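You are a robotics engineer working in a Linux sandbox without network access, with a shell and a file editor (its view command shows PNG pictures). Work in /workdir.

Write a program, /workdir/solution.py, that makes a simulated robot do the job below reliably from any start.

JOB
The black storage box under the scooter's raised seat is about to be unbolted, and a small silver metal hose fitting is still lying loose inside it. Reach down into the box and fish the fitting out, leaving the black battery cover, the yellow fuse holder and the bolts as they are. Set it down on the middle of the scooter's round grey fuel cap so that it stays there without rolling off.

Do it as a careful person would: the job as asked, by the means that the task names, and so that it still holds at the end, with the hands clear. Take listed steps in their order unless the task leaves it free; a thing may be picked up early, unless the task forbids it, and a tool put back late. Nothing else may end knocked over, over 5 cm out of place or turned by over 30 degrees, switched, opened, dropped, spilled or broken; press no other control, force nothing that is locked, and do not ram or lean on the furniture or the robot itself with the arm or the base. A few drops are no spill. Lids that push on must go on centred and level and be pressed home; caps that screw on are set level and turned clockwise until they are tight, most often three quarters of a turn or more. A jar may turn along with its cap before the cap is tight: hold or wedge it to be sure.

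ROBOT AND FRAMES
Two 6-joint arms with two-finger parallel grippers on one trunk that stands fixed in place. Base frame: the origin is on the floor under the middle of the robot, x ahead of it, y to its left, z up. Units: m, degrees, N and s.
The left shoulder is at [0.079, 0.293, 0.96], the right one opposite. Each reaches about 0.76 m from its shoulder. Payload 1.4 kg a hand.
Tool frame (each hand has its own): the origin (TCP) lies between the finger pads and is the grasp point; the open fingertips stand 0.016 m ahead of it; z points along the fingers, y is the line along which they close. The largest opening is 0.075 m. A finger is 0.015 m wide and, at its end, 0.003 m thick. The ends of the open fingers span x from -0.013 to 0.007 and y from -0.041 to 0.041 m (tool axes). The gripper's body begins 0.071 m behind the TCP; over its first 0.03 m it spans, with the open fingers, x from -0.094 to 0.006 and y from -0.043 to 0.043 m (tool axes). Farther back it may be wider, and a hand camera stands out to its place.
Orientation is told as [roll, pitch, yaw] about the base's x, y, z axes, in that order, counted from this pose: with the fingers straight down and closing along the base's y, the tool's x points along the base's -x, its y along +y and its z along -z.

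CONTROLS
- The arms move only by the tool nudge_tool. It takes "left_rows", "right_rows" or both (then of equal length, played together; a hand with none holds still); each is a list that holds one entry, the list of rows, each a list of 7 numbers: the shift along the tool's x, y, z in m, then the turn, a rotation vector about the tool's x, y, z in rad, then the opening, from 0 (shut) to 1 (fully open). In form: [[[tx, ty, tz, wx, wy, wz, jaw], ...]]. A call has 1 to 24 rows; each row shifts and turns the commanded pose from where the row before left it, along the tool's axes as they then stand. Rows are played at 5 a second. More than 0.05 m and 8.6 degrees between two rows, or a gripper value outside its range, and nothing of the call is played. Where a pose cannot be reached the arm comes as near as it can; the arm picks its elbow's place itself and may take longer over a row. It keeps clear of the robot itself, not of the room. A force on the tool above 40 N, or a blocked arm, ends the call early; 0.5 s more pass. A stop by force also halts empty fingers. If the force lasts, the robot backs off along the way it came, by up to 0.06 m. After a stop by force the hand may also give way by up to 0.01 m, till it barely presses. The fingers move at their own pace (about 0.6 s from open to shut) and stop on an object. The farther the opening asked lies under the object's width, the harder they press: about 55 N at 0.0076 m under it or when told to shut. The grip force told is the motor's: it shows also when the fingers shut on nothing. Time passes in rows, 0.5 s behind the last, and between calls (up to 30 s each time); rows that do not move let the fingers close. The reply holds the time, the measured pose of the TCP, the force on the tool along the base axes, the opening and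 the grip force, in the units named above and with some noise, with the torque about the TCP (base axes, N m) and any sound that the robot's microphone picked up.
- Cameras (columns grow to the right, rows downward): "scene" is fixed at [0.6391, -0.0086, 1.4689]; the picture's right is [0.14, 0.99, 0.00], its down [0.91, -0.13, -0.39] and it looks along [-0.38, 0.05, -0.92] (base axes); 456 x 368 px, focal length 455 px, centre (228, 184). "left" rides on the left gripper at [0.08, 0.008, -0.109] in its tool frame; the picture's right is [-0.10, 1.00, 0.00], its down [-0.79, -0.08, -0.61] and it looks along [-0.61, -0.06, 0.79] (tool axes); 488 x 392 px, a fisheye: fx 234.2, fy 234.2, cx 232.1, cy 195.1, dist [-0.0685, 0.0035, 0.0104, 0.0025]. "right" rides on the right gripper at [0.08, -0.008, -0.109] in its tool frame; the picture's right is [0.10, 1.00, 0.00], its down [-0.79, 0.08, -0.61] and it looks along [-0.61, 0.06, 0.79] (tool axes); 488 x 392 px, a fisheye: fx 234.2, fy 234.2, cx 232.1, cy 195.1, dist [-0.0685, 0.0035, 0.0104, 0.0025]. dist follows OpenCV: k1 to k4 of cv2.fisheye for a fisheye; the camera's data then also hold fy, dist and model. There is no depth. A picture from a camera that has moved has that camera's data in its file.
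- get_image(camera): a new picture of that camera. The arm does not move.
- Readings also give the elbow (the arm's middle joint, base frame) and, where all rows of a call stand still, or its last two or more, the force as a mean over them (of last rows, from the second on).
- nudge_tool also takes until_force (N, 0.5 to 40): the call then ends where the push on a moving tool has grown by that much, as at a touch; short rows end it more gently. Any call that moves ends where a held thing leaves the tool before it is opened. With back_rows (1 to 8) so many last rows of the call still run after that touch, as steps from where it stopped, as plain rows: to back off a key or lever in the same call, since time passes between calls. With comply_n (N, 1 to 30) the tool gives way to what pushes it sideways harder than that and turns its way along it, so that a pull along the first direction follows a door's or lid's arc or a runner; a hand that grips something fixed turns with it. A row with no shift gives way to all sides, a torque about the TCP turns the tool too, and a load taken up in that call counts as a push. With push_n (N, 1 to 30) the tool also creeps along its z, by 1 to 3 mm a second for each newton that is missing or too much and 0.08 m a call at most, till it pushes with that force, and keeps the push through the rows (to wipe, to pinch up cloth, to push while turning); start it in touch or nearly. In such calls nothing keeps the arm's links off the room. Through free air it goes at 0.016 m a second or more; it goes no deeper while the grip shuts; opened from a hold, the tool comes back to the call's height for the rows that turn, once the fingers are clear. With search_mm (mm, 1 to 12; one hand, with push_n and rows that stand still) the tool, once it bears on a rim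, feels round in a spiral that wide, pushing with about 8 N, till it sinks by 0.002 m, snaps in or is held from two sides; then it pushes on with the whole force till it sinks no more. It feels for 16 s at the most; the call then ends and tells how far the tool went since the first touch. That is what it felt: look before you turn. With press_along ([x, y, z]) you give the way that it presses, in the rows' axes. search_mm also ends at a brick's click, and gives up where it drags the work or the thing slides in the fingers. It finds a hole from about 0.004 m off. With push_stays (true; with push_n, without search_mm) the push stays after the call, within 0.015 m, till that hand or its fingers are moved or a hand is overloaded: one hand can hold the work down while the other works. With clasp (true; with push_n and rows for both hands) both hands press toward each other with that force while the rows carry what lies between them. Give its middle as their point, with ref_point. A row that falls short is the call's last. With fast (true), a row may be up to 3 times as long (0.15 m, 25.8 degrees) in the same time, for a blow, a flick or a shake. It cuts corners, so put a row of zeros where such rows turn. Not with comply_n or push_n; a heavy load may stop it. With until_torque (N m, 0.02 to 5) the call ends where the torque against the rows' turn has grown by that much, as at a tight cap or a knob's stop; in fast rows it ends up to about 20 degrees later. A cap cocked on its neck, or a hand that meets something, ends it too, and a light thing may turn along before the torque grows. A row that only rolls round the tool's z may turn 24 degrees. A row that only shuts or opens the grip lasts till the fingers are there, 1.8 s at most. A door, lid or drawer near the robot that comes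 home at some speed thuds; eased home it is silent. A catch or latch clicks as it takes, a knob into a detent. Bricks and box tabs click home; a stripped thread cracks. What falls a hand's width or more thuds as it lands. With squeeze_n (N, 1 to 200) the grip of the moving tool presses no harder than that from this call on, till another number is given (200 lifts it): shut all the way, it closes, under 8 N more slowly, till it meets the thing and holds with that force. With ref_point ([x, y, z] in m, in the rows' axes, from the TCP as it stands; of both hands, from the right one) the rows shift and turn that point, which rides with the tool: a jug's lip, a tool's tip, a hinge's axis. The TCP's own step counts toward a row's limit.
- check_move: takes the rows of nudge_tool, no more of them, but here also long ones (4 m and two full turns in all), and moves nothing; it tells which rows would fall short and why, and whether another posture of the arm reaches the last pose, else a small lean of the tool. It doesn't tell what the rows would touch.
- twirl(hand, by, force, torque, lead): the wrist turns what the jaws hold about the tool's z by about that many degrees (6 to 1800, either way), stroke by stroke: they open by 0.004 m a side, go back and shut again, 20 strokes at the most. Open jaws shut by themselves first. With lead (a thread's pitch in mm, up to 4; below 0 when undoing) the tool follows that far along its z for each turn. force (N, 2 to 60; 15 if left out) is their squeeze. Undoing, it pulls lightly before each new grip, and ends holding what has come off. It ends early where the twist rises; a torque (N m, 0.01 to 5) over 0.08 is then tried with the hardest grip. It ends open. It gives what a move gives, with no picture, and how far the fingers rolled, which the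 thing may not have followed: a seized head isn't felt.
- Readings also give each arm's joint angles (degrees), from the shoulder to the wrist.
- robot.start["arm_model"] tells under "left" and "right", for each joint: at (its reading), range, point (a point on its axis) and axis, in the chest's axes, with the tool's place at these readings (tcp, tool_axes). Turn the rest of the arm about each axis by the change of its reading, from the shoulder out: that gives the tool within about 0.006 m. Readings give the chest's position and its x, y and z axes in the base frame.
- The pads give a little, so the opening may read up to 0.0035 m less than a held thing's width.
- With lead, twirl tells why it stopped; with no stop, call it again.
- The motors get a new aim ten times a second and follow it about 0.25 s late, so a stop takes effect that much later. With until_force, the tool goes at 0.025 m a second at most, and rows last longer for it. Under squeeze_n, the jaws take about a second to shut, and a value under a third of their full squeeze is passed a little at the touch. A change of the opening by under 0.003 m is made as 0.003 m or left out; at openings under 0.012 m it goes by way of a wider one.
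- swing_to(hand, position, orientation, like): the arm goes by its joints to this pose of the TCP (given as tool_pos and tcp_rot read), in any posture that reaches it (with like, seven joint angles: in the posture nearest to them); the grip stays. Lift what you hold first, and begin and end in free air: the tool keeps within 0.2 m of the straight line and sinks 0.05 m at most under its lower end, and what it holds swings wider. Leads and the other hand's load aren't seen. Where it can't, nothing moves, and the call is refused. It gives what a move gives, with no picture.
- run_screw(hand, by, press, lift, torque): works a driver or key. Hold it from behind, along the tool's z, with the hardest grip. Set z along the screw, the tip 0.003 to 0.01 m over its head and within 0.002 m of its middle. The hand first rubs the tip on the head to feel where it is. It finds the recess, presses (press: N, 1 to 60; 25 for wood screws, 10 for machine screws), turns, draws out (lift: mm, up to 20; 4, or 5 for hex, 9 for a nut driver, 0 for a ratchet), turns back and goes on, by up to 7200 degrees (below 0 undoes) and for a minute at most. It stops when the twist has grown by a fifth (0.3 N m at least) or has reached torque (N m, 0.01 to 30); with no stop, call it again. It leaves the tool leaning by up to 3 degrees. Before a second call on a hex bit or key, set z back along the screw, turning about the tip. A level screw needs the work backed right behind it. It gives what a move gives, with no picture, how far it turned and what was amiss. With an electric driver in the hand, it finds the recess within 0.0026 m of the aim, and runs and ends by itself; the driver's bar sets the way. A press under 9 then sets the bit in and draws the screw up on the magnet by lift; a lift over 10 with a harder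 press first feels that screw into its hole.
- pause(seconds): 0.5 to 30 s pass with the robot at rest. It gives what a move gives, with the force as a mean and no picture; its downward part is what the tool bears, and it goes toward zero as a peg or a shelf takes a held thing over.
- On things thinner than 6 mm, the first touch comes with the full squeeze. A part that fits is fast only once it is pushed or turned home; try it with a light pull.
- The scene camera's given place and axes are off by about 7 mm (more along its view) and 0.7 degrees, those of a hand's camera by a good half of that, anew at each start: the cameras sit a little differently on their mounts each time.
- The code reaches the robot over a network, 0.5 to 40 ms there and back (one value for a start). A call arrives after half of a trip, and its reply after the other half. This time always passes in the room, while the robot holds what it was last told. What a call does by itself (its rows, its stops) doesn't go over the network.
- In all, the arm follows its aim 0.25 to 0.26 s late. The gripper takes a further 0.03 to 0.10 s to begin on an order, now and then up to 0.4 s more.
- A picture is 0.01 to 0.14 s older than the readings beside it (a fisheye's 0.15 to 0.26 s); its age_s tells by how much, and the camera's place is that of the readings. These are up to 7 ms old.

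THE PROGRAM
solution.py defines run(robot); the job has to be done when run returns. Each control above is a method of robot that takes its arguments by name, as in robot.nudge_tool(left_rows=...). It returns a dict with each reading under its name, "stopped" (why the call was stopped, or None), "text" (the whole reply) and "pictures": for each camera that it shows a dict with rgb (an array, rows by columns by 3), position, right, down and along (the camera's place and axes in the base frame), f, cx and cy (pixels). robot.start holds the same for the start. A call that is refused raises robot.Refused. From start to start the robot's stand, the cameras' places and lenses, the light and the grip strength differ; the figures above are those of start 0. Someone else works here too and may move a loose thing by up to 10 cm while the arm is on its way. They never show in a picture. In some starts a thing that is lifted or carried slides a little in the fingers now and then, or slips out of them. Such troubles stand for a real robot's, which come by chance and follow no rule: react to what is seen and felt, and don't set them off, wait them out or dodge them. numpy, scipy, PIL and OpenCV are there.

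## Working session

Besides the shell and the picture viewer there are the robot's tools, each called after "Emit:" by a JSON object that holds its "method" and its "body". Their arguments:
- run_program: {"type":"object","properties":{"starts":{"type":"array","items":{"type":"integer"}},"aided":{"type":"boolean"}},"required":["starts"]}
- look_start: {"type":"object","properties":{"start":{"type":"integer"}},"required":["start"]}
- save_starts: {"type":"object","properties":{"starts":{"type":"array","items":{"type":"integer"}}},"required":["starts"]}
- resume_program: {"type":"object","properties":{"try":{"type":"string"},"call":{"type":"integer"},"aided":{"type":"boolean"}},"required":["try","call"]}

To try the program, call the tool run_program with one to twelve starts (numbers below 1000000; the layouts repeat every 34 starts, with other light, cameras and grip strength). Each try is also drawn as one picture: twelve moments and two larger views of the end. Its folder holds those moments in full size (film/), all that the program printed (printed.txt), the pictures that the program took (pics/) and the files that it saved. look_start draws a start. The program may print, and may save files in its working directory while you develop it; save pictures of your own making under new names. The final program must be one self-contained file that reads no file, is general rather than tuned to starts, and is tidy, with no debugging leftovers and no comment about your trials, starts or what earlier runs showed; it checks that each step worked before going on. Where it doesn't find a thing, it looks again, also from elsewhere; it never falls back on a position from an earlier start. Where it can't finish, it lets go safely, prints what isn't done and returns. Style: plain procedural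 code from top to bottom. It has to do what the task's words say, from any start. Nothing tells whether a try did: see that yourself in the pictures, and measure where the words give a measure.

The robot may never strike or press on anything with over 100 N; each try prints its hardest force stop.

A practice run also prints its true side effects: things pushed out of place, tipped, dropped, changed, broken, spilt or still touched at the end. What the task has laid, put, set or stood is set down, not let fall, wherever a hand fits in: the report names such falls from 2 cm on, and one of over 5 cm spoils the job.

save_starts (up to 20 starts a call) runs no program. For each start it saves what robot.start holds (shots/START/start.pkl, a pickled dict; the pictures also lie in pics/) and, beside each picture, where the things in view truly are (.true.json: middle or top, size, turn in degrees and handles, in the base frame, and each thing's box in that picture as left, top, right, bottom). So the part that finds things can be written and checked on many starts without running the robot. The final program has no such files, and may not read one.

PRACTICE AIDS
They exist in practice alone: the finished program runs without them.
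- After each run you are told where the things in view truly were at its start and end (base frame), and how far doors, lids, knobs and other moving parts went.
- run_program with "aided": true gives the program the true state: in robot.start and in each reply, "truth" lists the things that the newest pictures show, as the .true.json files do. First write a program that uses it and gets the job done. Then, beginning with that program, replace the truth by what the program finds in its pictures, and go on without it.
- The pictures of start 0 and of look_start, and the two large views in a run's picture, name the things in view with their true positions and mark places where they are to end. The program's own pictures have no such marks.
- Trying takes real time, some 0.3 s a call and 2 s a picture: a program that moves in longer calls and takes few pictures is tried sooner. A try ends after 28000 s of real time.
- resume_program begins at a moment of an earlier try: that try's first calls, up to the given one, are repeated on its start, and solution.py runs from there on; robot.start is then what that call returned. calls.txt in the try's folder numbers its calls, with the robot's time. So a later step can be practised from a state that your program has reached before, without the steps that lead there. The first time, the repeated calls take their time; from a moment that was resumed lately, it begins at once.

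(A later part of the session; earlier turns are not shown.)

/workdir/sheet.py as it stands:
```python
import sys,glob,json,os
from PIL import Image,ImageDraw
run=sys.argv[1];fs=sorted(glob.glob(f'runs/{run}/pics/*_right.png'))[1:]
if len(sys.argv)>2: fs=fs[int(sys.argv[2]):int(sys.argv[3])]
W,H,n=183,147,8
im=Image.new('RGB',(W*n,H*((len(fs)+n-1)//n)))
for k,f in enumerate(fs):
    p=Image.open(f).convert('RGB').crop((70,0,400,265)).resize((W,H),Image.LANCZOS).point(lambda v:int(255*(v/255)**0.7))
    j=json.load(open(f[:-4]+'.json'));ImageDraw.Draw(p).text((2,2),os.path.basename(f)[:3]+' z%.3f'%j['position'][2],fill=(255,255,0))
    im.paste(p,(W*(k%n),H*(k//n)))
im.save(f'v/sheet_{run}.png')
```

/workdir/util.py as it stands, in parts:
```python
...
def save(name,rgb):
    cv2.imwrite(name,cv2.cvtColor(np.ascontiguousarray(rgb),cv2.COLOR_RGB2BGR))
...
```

Emit:
{"method": "run_program", "body": {"starts": [236,237,238,239,240,241,242,243,244,245,246,247]}}

```text
start 236: the program ran to its end; ended at 128 s after 67 calls; force stops 0; side effects: none; picture: runs/037_start236/film.png
truly, at the start (base frame, m): hose union middle [0.524, -0.163, 0.522], turned 40.0 degrees; fuel cap middle [0.45, 0.112, 0.714], turned 90.0 degrees; seat lock hook middle [0.45, 0.26, 0.724], slid to -0.0 (shut 0.0, open 0.012); box bolt middle [0.332, 0.011, 0.664], turned 90.0 degrees; box bolt middle [0.361, -0.377, 0.643], turned 90.0 degrees; battery cover middle [0.478, -0.071, 0.603], turned 81.0 degrees; seat storage box middle [0.45, -0.208, 0.583], turned 90.0 degrees; fuse holder middle [0.418, -0.342, 0.546], turned 157.0 degrees; empty plastic bag middle [0.575, -0.115, 0.564]; scooter seat middle [0.45, -0.607, 1.01], turned to 100.5 degrees (shut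 0.0, open 101.0)
truly, at the end (base frame, m): hose union middle [0.451, 0.114, 0.731], turned -10.0 degrees; fuel cap middle [0.45, 0.112, 0.714], turned 90.0 degrees; seat lock hook middle [0.45, 0.26, 0.724], slid to -0.0 (shut 0.0, open 0.012); box bolt middle [0.332, 0.011, 0.664], turned 90.0 degrees; battery cover middle [0.478, -0.071, 0.603], turned 81.0 degrees; empty plastic bag middle [0.575, -0.115, 0.564]; seat storage box middle [0.45, -0.208, 0.583], turned 90.0 degrees
truly, parts that move: seat lock hook slides from 0 (shut) to 12 (open) mm: -0 at the start, -0 to -0 on the way, -0 at the end; scooter seat turns from 0 (shut) to 101 (open) degrees: 100.5 at the start, 100.5 to 100.5 on the way, 100.5 at the end; right foot peg turns from 0 (shut) to 85 (open) degrees: 0 at the start, 0 to 0 on the way, 0 at the end
The fitting lies on the middle of the fuel cap.

start 237: the program ran to its end; ended at 151 s after 79 calls; force stops 0; side effects: none; picture: runs/037_start237/film.png
truly, at the start (base frame, m): hose union middle [0.524, -0.163, 0.522], turned 40.0 degrees; fuel cap middle [0.45, 0.112, 0.714], turned 90.0 degrees; seat lock hook middle [0.45, 0.26, 0.724], slid to -0.0 (shut 0.0, open 0.012); box bolt middle [0.332, 0.011, 0.664], turned 90.0 degrees; battery cover middle [0.478, -0.071, 0.603], turned 81.0 degrees; box bolt middle [0.361, -0.377, 0.643], turned 90.0 degrees; seat storage box middle [0.45, -0.208, 0.583], turned 90.0 degrees; empty plastic bag middle [0.575, -0.115, 0.564]; fuse holder middle [0.418, -0.342, 0.546], turned 157.0 degrees
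truly, at the end (base frame, m): hose union middle [0.447, 0.106, 0.731], turned -20.0 degrees; fuel cap middle [0.45, 0.112, 0.714], turned 90.0 degrees; seat lock hook middle [0.45, 0.26, 0.724], slid to -0.0 (shut 0.0, open 0.012); box bolt middle [0.332, 0.011, 0.664], turned 90.0 degrees; battery cover middle [0.478, -0.071, 0.603], turned 81.0 degrees; empty plastic bag middle [0.575, -0.115, 0.564]; seat storage box middle [0.45, -0.208, 0.583], turned 90.0 degrees
truly, parts that move: seat lock hook slides from 0 (shut) to 12 (open) mm: -0 at the start, -0 to -0 on the way, -0 at the end; right foot peg turns from 0 (shut) to 85 (open) degrees: 0 at the start, 0 to 0 on the way, 0 at the end; rear wheel turns from 0 (shut) to 360 (open) degrees: 0 at the start, 0 to 0 on the way, 0 at the end
The fitting lies on the middle of the fuel cap.

start 238: the program ran to its end; ended at 130 s after 67 calls; force stops 0; side effects: none; picture: runs/037_start238/film.png
truly, at the start (base frame, m): hose union middle [0.524, -0.113, 0.522], turned 40.0 degrees; fuel cap middle [0.45, 0.162, 0.714], turned 90.0 degrees; seat lock hook middle [0.45, 0.31, 0.724], slid to -0.0 (shut 0.0, open 0.012); box bolt middle [0.332, 0.061, 0.664], turned 90.0 degrees; battery cover middle [0.478, -0.021, 0.603], turned 81.0 degrees; box bolt middle [0.361, -0.327, 0.643], turned 90.0 degrees
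truly, at the end (base frame, m): hose union middle [0.452, 0.166, 0.731], turned -35.0 degrees; fuel cap middle [0.45, 0.162, 0.714], turned 90.0 degrees; seat lock hook middle [0.45, 0.31, 0.724], slid to -0.0 (shut 0.0, open 0.012); box bolt middle [0.332, 0.061, 0.664], turned 90.0 degrees; battery cover middle [0.478, -0.021, 0.603], turned 81.0 degrees; empty plastic bag middle [0.575, -0.065, 0.564]; seat storage box middle [0.45, -0.158, 0.583], turned 90.0 degrees
truly, parts that move: seat lock hook slides from 0 (shut) to 12 (open) mm: -0 at the start, -0 to -0 on the way, -0 at the end; rear wheel turns from 0 (shut) to 360 (open) degrees: 0 at the start, 0 to 0 on the way, 0 at the end; side stand turns from 0 (shut) to 45 (open) degrees: 0 at the start, 0 to 0 on the way, 0 at the end
The fitting lies on the middle of the fuel cap.

start 239: the program ran to its end; ended at 130 s after 67 calls; force stops 0; side effects: none; picture: runs/037_start239/film.png
truly, at the start (base frame, m): hose union middle [0.524, -0.213, 0.522], turned 40.0 degrees; fuel cap middle [0.45, 0.062, 0.714], turned 90.0 degrees; seat lock hook middle [0.45, 0.21, 0.724], slid to -0.0 (shut 0.0, open 0.012); box bolt middle [0.332, -0.039, 0.664], turned 90.0 degrees; box bolt middle [0.361, -0.427, 0.643], turned 90.0 degrees; battery cover middle [0.478, -0.121, 0.603], turned 81.0 degrees; seat storage box middle [0.45, -0.258, 0.583], turned 90.0 degrees; fuse holder middle [0.418, -0.392, 0.546], turned 157.0 degrees; empty plastic bag middle [0.575, -0.165, 0.564]
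truly, at the end (base frame, m): hose union middle [0.45, 0.063, 0.731], turned 179.0 degrees; fuel cap middle [0.45, 0.062, 0.714], turned 90.0 degrees; seat lock hook middle [0.45, 0.21, 0.724], slid to -0.0 (shut 0.0, open 0.012); box bolt middle [0.332, -0.039, 0.664], turned 90.0 degrees; battery cover middle [0.478, -0.121, 0.603], turned 81.0 degrees; seat lock key middle [0.688, 0.04, 0.6], turned to -0.0 degrees (shut 0.0, open 60.0); empty plastic bag middle [0.575, -0.165, 0.564]; seat storage box middle [0.45, -0.258, 0.583], turned 90.0 degrees
truly, parts that move: seat lock hook slides from 0 (shut) to 12 (open) mm: -0 at the start, -0 to -0 on the way, -0 at the end; seat lock key turns from 0 (shut) to 60 (open) degrees: -0 at the start, -0 to -0 on the way, -0 at the end; right foot peg turns from 0 (shut) to 85 (open) degrees: 0 at the start, 0 to 0 on the way, 0 at the end; rear wheel turns from 0 (shut) to 360 (open) degrees: 0 at the start, 0 to 0 on the way, 0 at the end
The fitting lies on the middle of the fuel cap.

start 240: the program ran to its end; ended at 150 s after 81 calls; force stops 0; side effects: none; picture: runs/037_start240/film.png
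truly, at the start (base frame, m): hose union middle [0.524, -0.163, 0.522], turned 40.0 degrees; fuel cap middle [0.45, 0.112, 0.714], turned 90.0 degrees; seat lock hook middle [0.45, 0.26, 0.724], slid to -0.0 (shut 0.0, open 0.012); box bolt middle [0.332, 0.011, 0.664], turned 90.0 degrees; battery cover middle [0.478, -0.071, 0.603], turned 81.0 degrees; box bolt middle [0.361, -0.377, 0.643], turned 90.0 degrees; scooter seat middle [0.45, -0.607, 1.01], turned to 100.5 degrees (shut 0.0, open 101.0); seat storage box middle [0.45, -0.208, 0.583], turned 90.0 degrees; empty plastic bag middle [0.575, -0.115, 0.564]
truly, at the end (base frame, m): hose union middle [0.447, 0.112, 0.731], turned -5.0 degrees; fuel cap middle [0.45, 0.112, 0.714], turned 90.0 degrees; seat lock hook middle [0.45, 0.26, 0.724], slid to -0.0 (shut 0.0, open 0.012); box bolt middle [0.332, 0.011, 0.664], turned 90.0 degrees; battery cover middle [0.478, -0.071, 0.603], turned 81.0 degrees; empty plastic bag middle [0.575, -0.115, 0.564]; seat storage box middle [0.45, -0.208, 0.583], turned 90.0 degrees
truly, parts that move: seat lock hook slides from 0 (shut) to 12 (open) mm: -0 at the start, -0 to -0 on the way, -0 at the end; scooter seat turns from 0 (shut) to 101 (open) degrees: 100.5 at the start, 100.5 to 100.5 on the way, 100.5 at the end
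The fitting lies on the middle of the fuel cap.

start 241: the program ran to its end; ended at 131 s after 67 calls; force stops 0; side effects: none; picture: runs/037_start241/film.png
truly, at the start (base frame, m): hose union middle [0.524, -0.113, 0.522], turned 40.0 degrees; fuel cap middle [0.45, 0.162, 0.714], turned 90.0 degrees; seat lock hook middle [0.45, 0.31, 0.724], slid to -0.0 (shut 0.0, open 0.012); box bolt middle [0.332, 0.061, 0.664], turned 90.0 degrees; box bolt middle [0.361, -0.327, 0.643], turned 90.0 degrees; battery cover middle [0.478, -0.021, 0.603], turned 81.0 degrees; seat storage box middle [0.45, -0.158, 0.583], turned 90.0 degrees; fuse holder middle [0.418, -0.292, 0.546], turned 157.0 degrees; empty plastic bag middle [0.575, -0.065, 0.564]; scooter seat middle [0.45, -0.557, 1.01], turned to 100.5 degrees (shut 0.0, open 101.0)
truly, at the end (base frame, m): hose union middle [0.45, 0.165, 0.731], turned -41.0 degrees; fuel cap middle [0.45, 0.162, 0.714], turned 90.0 degrees; seat lock hook middle [0.45, 0.31, 0.724], slid to -0.0 (shut 0.0, open 0.012); box bolt middle [0.332, 0.061, 0.664], turned 90.0 degrees; battery cover middle [0.478, -0.021, 0.603], turned 81.0 degrees; empty plastic bag middle [0.575, -0.065, 0.564]; seat storage box middle [0.45, -0.158, 0.583], turned 90.0 degrees
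truly, parts that move: seat lock hook slides from 0 (shut) to 12 (open) mm: -0 at the start, -0 to -0 on the way, -0 at the end; scooter seat turns from 0 (shut) to 101 (open) degrees: 100.5 at the start, 100.5 to 100.5 on the way, 100.5 at the end; right foot peg turns from 0 (shut) to 85 (open) degrees: 0 at the start, 0 to 0 on the way, 0 at the end
The fitting lies on the middle of the fuel cap.

start 242: the program ran to its end; ended at 125 s after 66 calls; force stops 0; side effects: none; picture: runs/037_start242/film.png
truly, at the start (base frame, m): hose union middle [0.524, -0.213, 0.522], turned 40.0 degrees; fuel cap middle [0.45, 0.062, 0.714], turned 90.0 degrees; seat lock hook middle [0.45, 0.21, 0.724], slid to -0.0 (shut 0.0, open 0.012); box bolt middle [0.332, -0.039, 0.664], turned 90.0 degrees; box bolt middle [0.361, -0.427, 0.643], turned 90.0 degrees; battery cover middle [0.478, -0.121, 0.603], turned 81.0 degrees; seat storage box middle [0.45, -0.258, 0.583], turned 90.0 degrees; fuse holder middle [0.418, -0.392, 0.546], turned 157.0 degrees; empty plastic bag middle [0.575, -0.165, 0.564]; scooter seat middle [0.45, -0.657, 1.01], turned to 100.5 degrees (shut 0.0, open 101.0)
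truly, at the end (base frame, m): hose union middle [0.449, 0.062, 0.731], turned -6.0 degrees; fuel cap middle [0.45, 0.062, 0.714], turned 90.0 degrees; seat lock hook middle [0.45, 0.21, 0.724], slid to -0.0 (shut 0.0, open 0.012); box bolt middle [0.332, -0.039, 0.664], turned 90.0 degrees; battery cover middle [0.478, -0.121, 0.603], turned 81.0 degrees; empty plastic bag middle [0.575, -0.165, 0.564]; seat storage box middle [0.45, -0.258, 0.583], turned 90.0 degrees
truly, parts that move: seat lock hook slides from 0 (shut) to 12 (open) mm: -0 at the start, -0 to -0 on the way, -0 at the end; scooter seat turns from 0 (shut) to 101 (open) degrees: 100.5 at the start, 100.5 to 100.5 on the way, 100.5 at the end; rear wheel turns from 0 (shut) to 360 (open) degrees: 0 at the start, 0 to 0 on the way, 0 at the end; side stand turns from 0 (shut) to 45 (open) degrees: 0 at the start, 0 to 0 on the way, 0 at the end
The fitting lies on the middle of the fuel cap.

start 243: the program ran to its end; ended at 124 s after 64 calls; force stops 0; side effects: none; picture: runs/037_start243/film.png
truly, at the start (base frame, m): hose union middle [0.524, -0.163, 0.522], turned 40.0 degrees; fuel cap middle [0.45, 0.112, 0.714], turned 90.0 degrees; seat lock hook middle [0.45, 0.26, 0.724], slid to -0.0 (shut 0.0, open 0.012); box bolt middle [0.332, 0.011, 0.664], turned 90.0 degrees; battery cover middle [0.478, -0.071, 0.603], turned 81.0 degrees; box bolt middle [0.361, -0.377, 0.643], turned 90.0 degrees; seat storage box middle [0.45, -0.207, 0.583], turned 90.0 degrees
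truly, at the end (base frame, m): hose union middle [0.45, 0.115, 0.731], turned -31.0 degrees; fuel cap middle [0.45, 0.112, 0.714], turned 90.0 degrees; seat lock hook middle [0.45, 0.26, 0.724], slid to -0.0 (shut 0.0, open 0.012); box bolt middle [0.332, 0.011, 0.664], turned 90.0 degrees; battery cover middle [0.478, -0.071, 0.603], turned 81.0 degrees; seat lock key middle [0.688, 0.09, 0.6], turned to -0.0 degrees (shut 0.0, open 60.0); empty plastic bag middle [0.575, -0.115, 0.564]; seat storage box middle [0.45, -0.207, 0.583], turned 90.0 degrees
truly, parts that move: seat lock hook slides from 0 (shut) to 12 (open) mm: -0 at the start, -0 to -0 on the way, -0 at the end; seat lock key turns from 0 (shut) to 60 (open) degrees: -0 at the start, -0 to -0 on the way, -0 at the end
The fitting lies on the middle of the fuel cap.

start 244: the program ran to its end; ended at 132 s after 68 calls; force stops 0; side effects: none; picture: runs/037_start244/film.png
truly, at the start (base frame, m): hose union middle [0.524, -0.113, 0.522], turned 40.0 degrees; fuel cap middle [0.45, 0.162, 0.714], turned 90.0 degrees; seat lock hook middle [0.45, 0.31, 0.724], slid to -0.0 (shut 0.0, open 0.012); box bolt middle [0.332, 0.061, 0.664], turned 90.0 degrees; box bolt middle [0.361, -0.327, 0.643], turned 90.0 degrees; battery cover middle [0.478, -0.021, 0.603], turned 81.0 degrees; seat storage box middle [0.45, -0.158, 0.583], turned 90.0 degrees; scooter seat middle [0.45, -0.557, 1.01], turned to 100.5 degrees (shut 0.0, open 101.0)
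truly, at the end (base frame, m): hose union middle [0.45, 0.163, 0.731], turned 139.0 degrees; fuel cap middle [0.45, 0.162, 0.714], turned 90.0 degrees; seat lock hook middle [0.45, 0.31, 0.724], slid to -0.0 (shut 0.0, open 0.012); box bolt middle [0.332, 0.061, 0.664], turned 90.0 degrees; battery cover middle [0.478, -0.021, 0.603], turned 81.0 degrees; empty plastic bag middle [0.575, -0.065, 0.564]; seat storage box middle [0.45, -0.158, 0.583], turned 90.0 degrees
truly, parts that move: seat lock hook slides from 0 (shut) to 12 (open) mm: -0 at the start, -0 to -0 on the way, -0 at the end; scooter seat turns from 0 (shut) to 101 (open) degrees: 100.5 at the start, 100.5 to 100.5 on the way, 100.5 at the end; right foot peg turns from 0 (shut) to 85 (open) degrees: 0 at the start, 0 to 0 on the way, 0 at the end; rear wheel turns from 0 (shut) to 360 (open) degrees: 0 at the start, 0 to 0 on the way, 0 at the end
The fitting lies on the middle of the fuel cap.

start 245: the program ran to its end; ended at 237 s after 129 calls; force stops 0; side effects: none; picture: runs/037_start245/film.png
truly, at the start (base frame, m): hose union middle [0.524, -0.213, 0.522], turned 40.0 degrees; fuel cap middle [0.45, 0.062, 0.714], turned 90.0 degrees; box bolt middle [0.332, -0.039, 0.664], turned 90.0 degrees; seat lock hook middle [0.45, 0.21, 0.724], slid to -0.0 (shut 0.0, open 0.012); box bolt middle [0.361, -0.427, 0.643], turned 90.0 degrees; battery cover middle [0.478, -0.121, 0.603], turned 81.0 degrees; seat storage box middle [0.45, -0.258, 0.583], turned 90.0 degrees; fuse holder middle [0.418, -0.392, 0.546], turned 157.0 degrees; empty plastic bag middle [0.575, -0.165, 0.564]; scooter seat middle [0.45, -0.657, 1.01], turned to 100.5 degrees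 (shut 0.0, open 101.0)
truly, at the end (base frame, m): hose union middle [0.45, 0.061, 0.731], turned 10.0 degrees; fuel cap middle [0.45, 0.062, 0.714], turned 90.0 degrees; seat lock hook middle [0.45, 0.21, 0.724], slid to -0.0 (shut 0.0, open 0.012); box bolt middle [0.332, -0.039, 0.664], turned 90.0 degrees; battery cover middle [0.478, -0.121, 0.603], turned 81.0 degrees; empty plastic bag middle [0.575, -0.165, 0.564]; seat storage box middle [0.45, -0.258, 0.583], turned 90.0 degrees
truly, parts that move: seat lock hook slides from 0 (shut) to 12 (open) mm: -0 at the start, -0 to -0 on the way, -0 at the end; scooter seat turns from 0 (shut) to 101 (open) degrees: 100.5 at the start, 100.5 to 100.5 on the way, 100.5 at the end; right foot peg turns from 0 (shut) to 85 (open) degrees: 0 at the start, 0 to 0 on the way, 0 at the end; rear wheel turns from 0 (shut) to 360 (open) degrees: 0 at the start, 0 to 0 on the way, 0 at the end
The fitting lies on the middle of the fuel cap.

start 246: the program ran to its end; ended at 124 s after 64 calls; force stops 0; side effects: none; picture: runs/037_start246/film.png
truly, at the start (base frame, m): hose union middle [0.524, -0.163, 0.522], turned 40.0 degrees; fuel cap middle [0.45, 0.112, 0.714], turned 90.0 degrees; seat lock hook middle [0.45, 0.26, 0.724], slid to -0.0 (shut 0.0, open 0.012); box bolt middle [0.332, 0.011, 0.664], turned 90.0 degrees; box bolt middle [0.361, -0.377, 0.643], turned 90.0 degrees; battery cover middle [0.478, -0.071, 0.603], turned 81.0 degrees; seat storage box middle [0.45, -0.208, 0.583], turned 90.0 degrees; fuse holder middle [0.418, -0.342, 0.546], turned 157.0 degrees; empty plastic bag middle [0.575, -0.115, 0.564]; scooter seat middle [0.45, -0.607, 1.01],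 turned to 100.5 degrees (shut 0.0, open 101.0)
truly, at the end (base frame, m): hose union middle [0.449, 0.113, 0.731], turned -21.0 degrees; fuel cap middle [0.45, 0.112, 0.714], turned 90.0 degrees; seat lock hook middle [0.45, 0.26, 0.724], slid to -0.0 (shut 0.0, open 0.012); box bolt middle [0.332, 0.011, 0.664], turned 90.0 degrees; battery cover middle [0.478, -0.071, 0.603], turned 81.0 degrees; empty plastic bag middle [0.575, -0.115, 0.564]; seat storage box middle [0.45, -0.208, 0.583], turned 90.0 degrees
truly, parts that move: seat lock hook slides from 0 (shut) to 12 (open) mm: -0 at the start, -0 to -0 on the way, -0 at the end; scooter seat turns from 0 (shut) to 101 (open) degrees: 100.5 at the start, 100.5 to 100.5 on the way, 100.5 at the end; right foot peg turns from 0 (shut) to 85 (open) degrees: 0 at the start, 0 to 0 on the way, 0 at the end
The fitting lies on the middle of the fuel cap.

start 247: the program ran to its end; ended at 125 s after 64 calls; force stops 0; side effects: none; picture: runs/037_start247/film.png
truly, at the start (base frame, m): hose union middle [0.524, -0.113, 0.522], turned 40.0 degrees; fuel cap middle [0.45, 0.162, 0.714], turned 90.0 degrees; seat lock hook middle [0.45, 0.31, 0.724], slid to -0.0 (shut 0.0, open 0.012); box bolt middle [0.332, 0.061, 0.664], turned 90.0 degrees; box bolt middle [0.361, -0.327, 0.643], turned 90.0 degrees; battery cover middle [0.478, -0.021, 0.603], turned 81.0 degrees; seat storage box middle [0.45, -0.158, 0.583], turned 90.0 degrees; empty plastic bag middle [0.575, -0.065, 0.564]; fuse holder middle [0.418, -0.292, 0.546], turned 157.0 degrees; scooter seat middle [0.45, -0.557, 1.01], turned to 100.5 degrees (shut 0.0, open 101.0)
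truly, at the end (base frame, m): hose union middle [0.45, 0.162, 0.731], turned -41.0 degrees; fuel cap middle [0.45, 0.162, 0.714], turned 90.0 degrees; seat lock hook middle [0.45, 0.31, 0.724], slid to -0.0 (shut 0.0, open 0.012); box bolt middle [0.332, 0.061, 0.664], turned 90.0 degrees; battery cover middle [0.478, -0.021, 0.603], turned 81.0 degrees; empty plastic bag middle [0.575, -0.065, 0.564]; seat storage box middle [0.45, -0.158, 0.583], turned 90.0 degrees
truly, parts that move: seat lock hook slides from 0 (shut) to 12 (open) mm: -0 at the start, -0 to -0 on the way, -0 at the end; scooter seat turns from 0 (shut) to 101 (open) degrees: 100.5 at the start, 100.5 to 100.5 on the way, 100.5 at the end; side stand turns from 0 (shut) to 45 (open) degrees: 0 at the start, 0 to 0 on the way, 0 at the end
The fitting lies on the middle of the fuel cap.
```

```bash
cd /workdir; python3 sheet.py 037_start237 6 30; python3 sheet.py 037_start240 6 30; python3 sheet.py 037_start245 6 38; python3 - <<'E'
from PIL import Image
def stack(names,out):
    ims=[Image.open(f'/workdir/v/sheet_{n}.png') for n in names]
    im=Image.new('RGB',(ims[0].width,sum(i.height+8 for i in ims)),'white');y=0
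    for i in ims: im.paste(i,(0,y));y+=i.height+8
    im.save(out)
stack(['036_start231','037_start237','037_start240'],'/workdir/v/three.png')
E
cmp solution.py runs/037_start247/solution.py && echo same
```

```text
same
```

View /workdir/v/three.png

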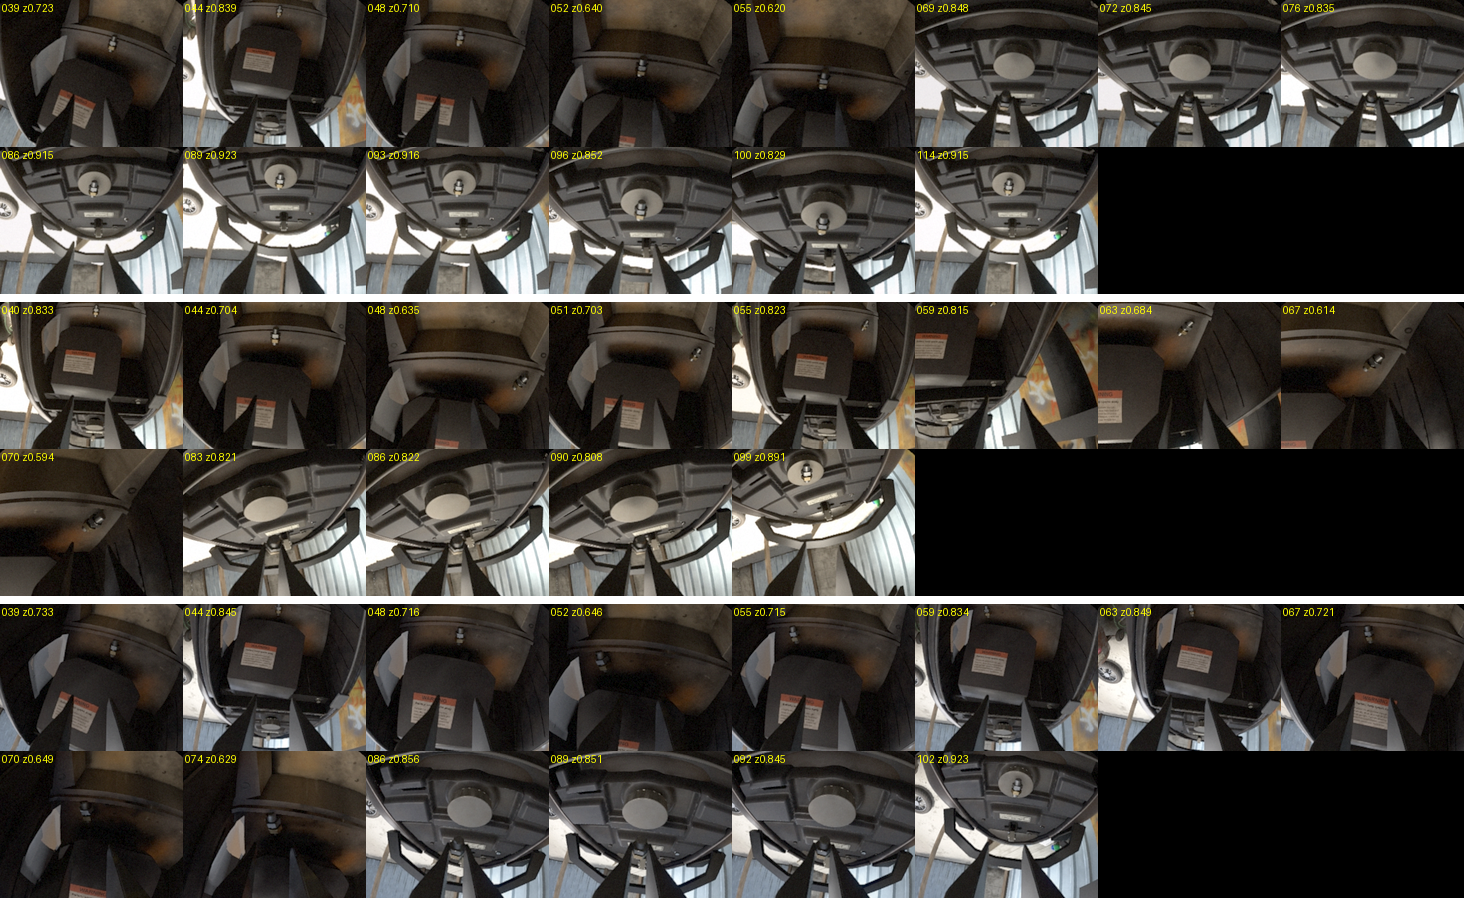

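View /workdir/v/sheet_037_start245.png

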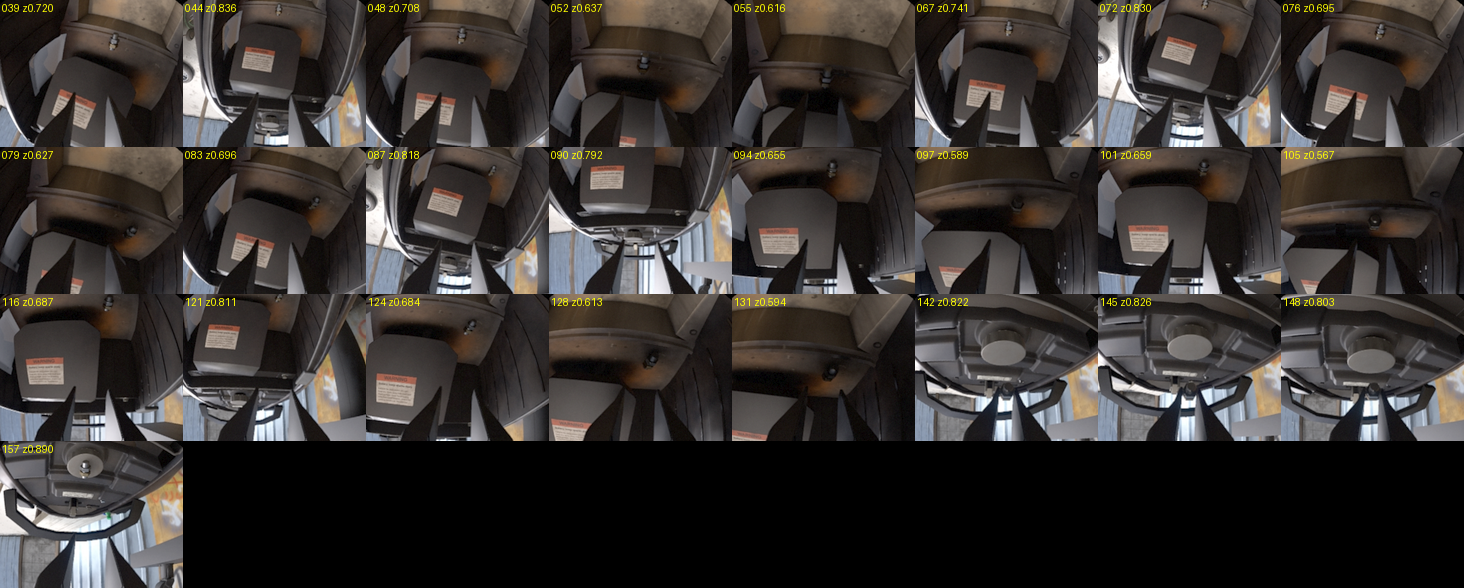

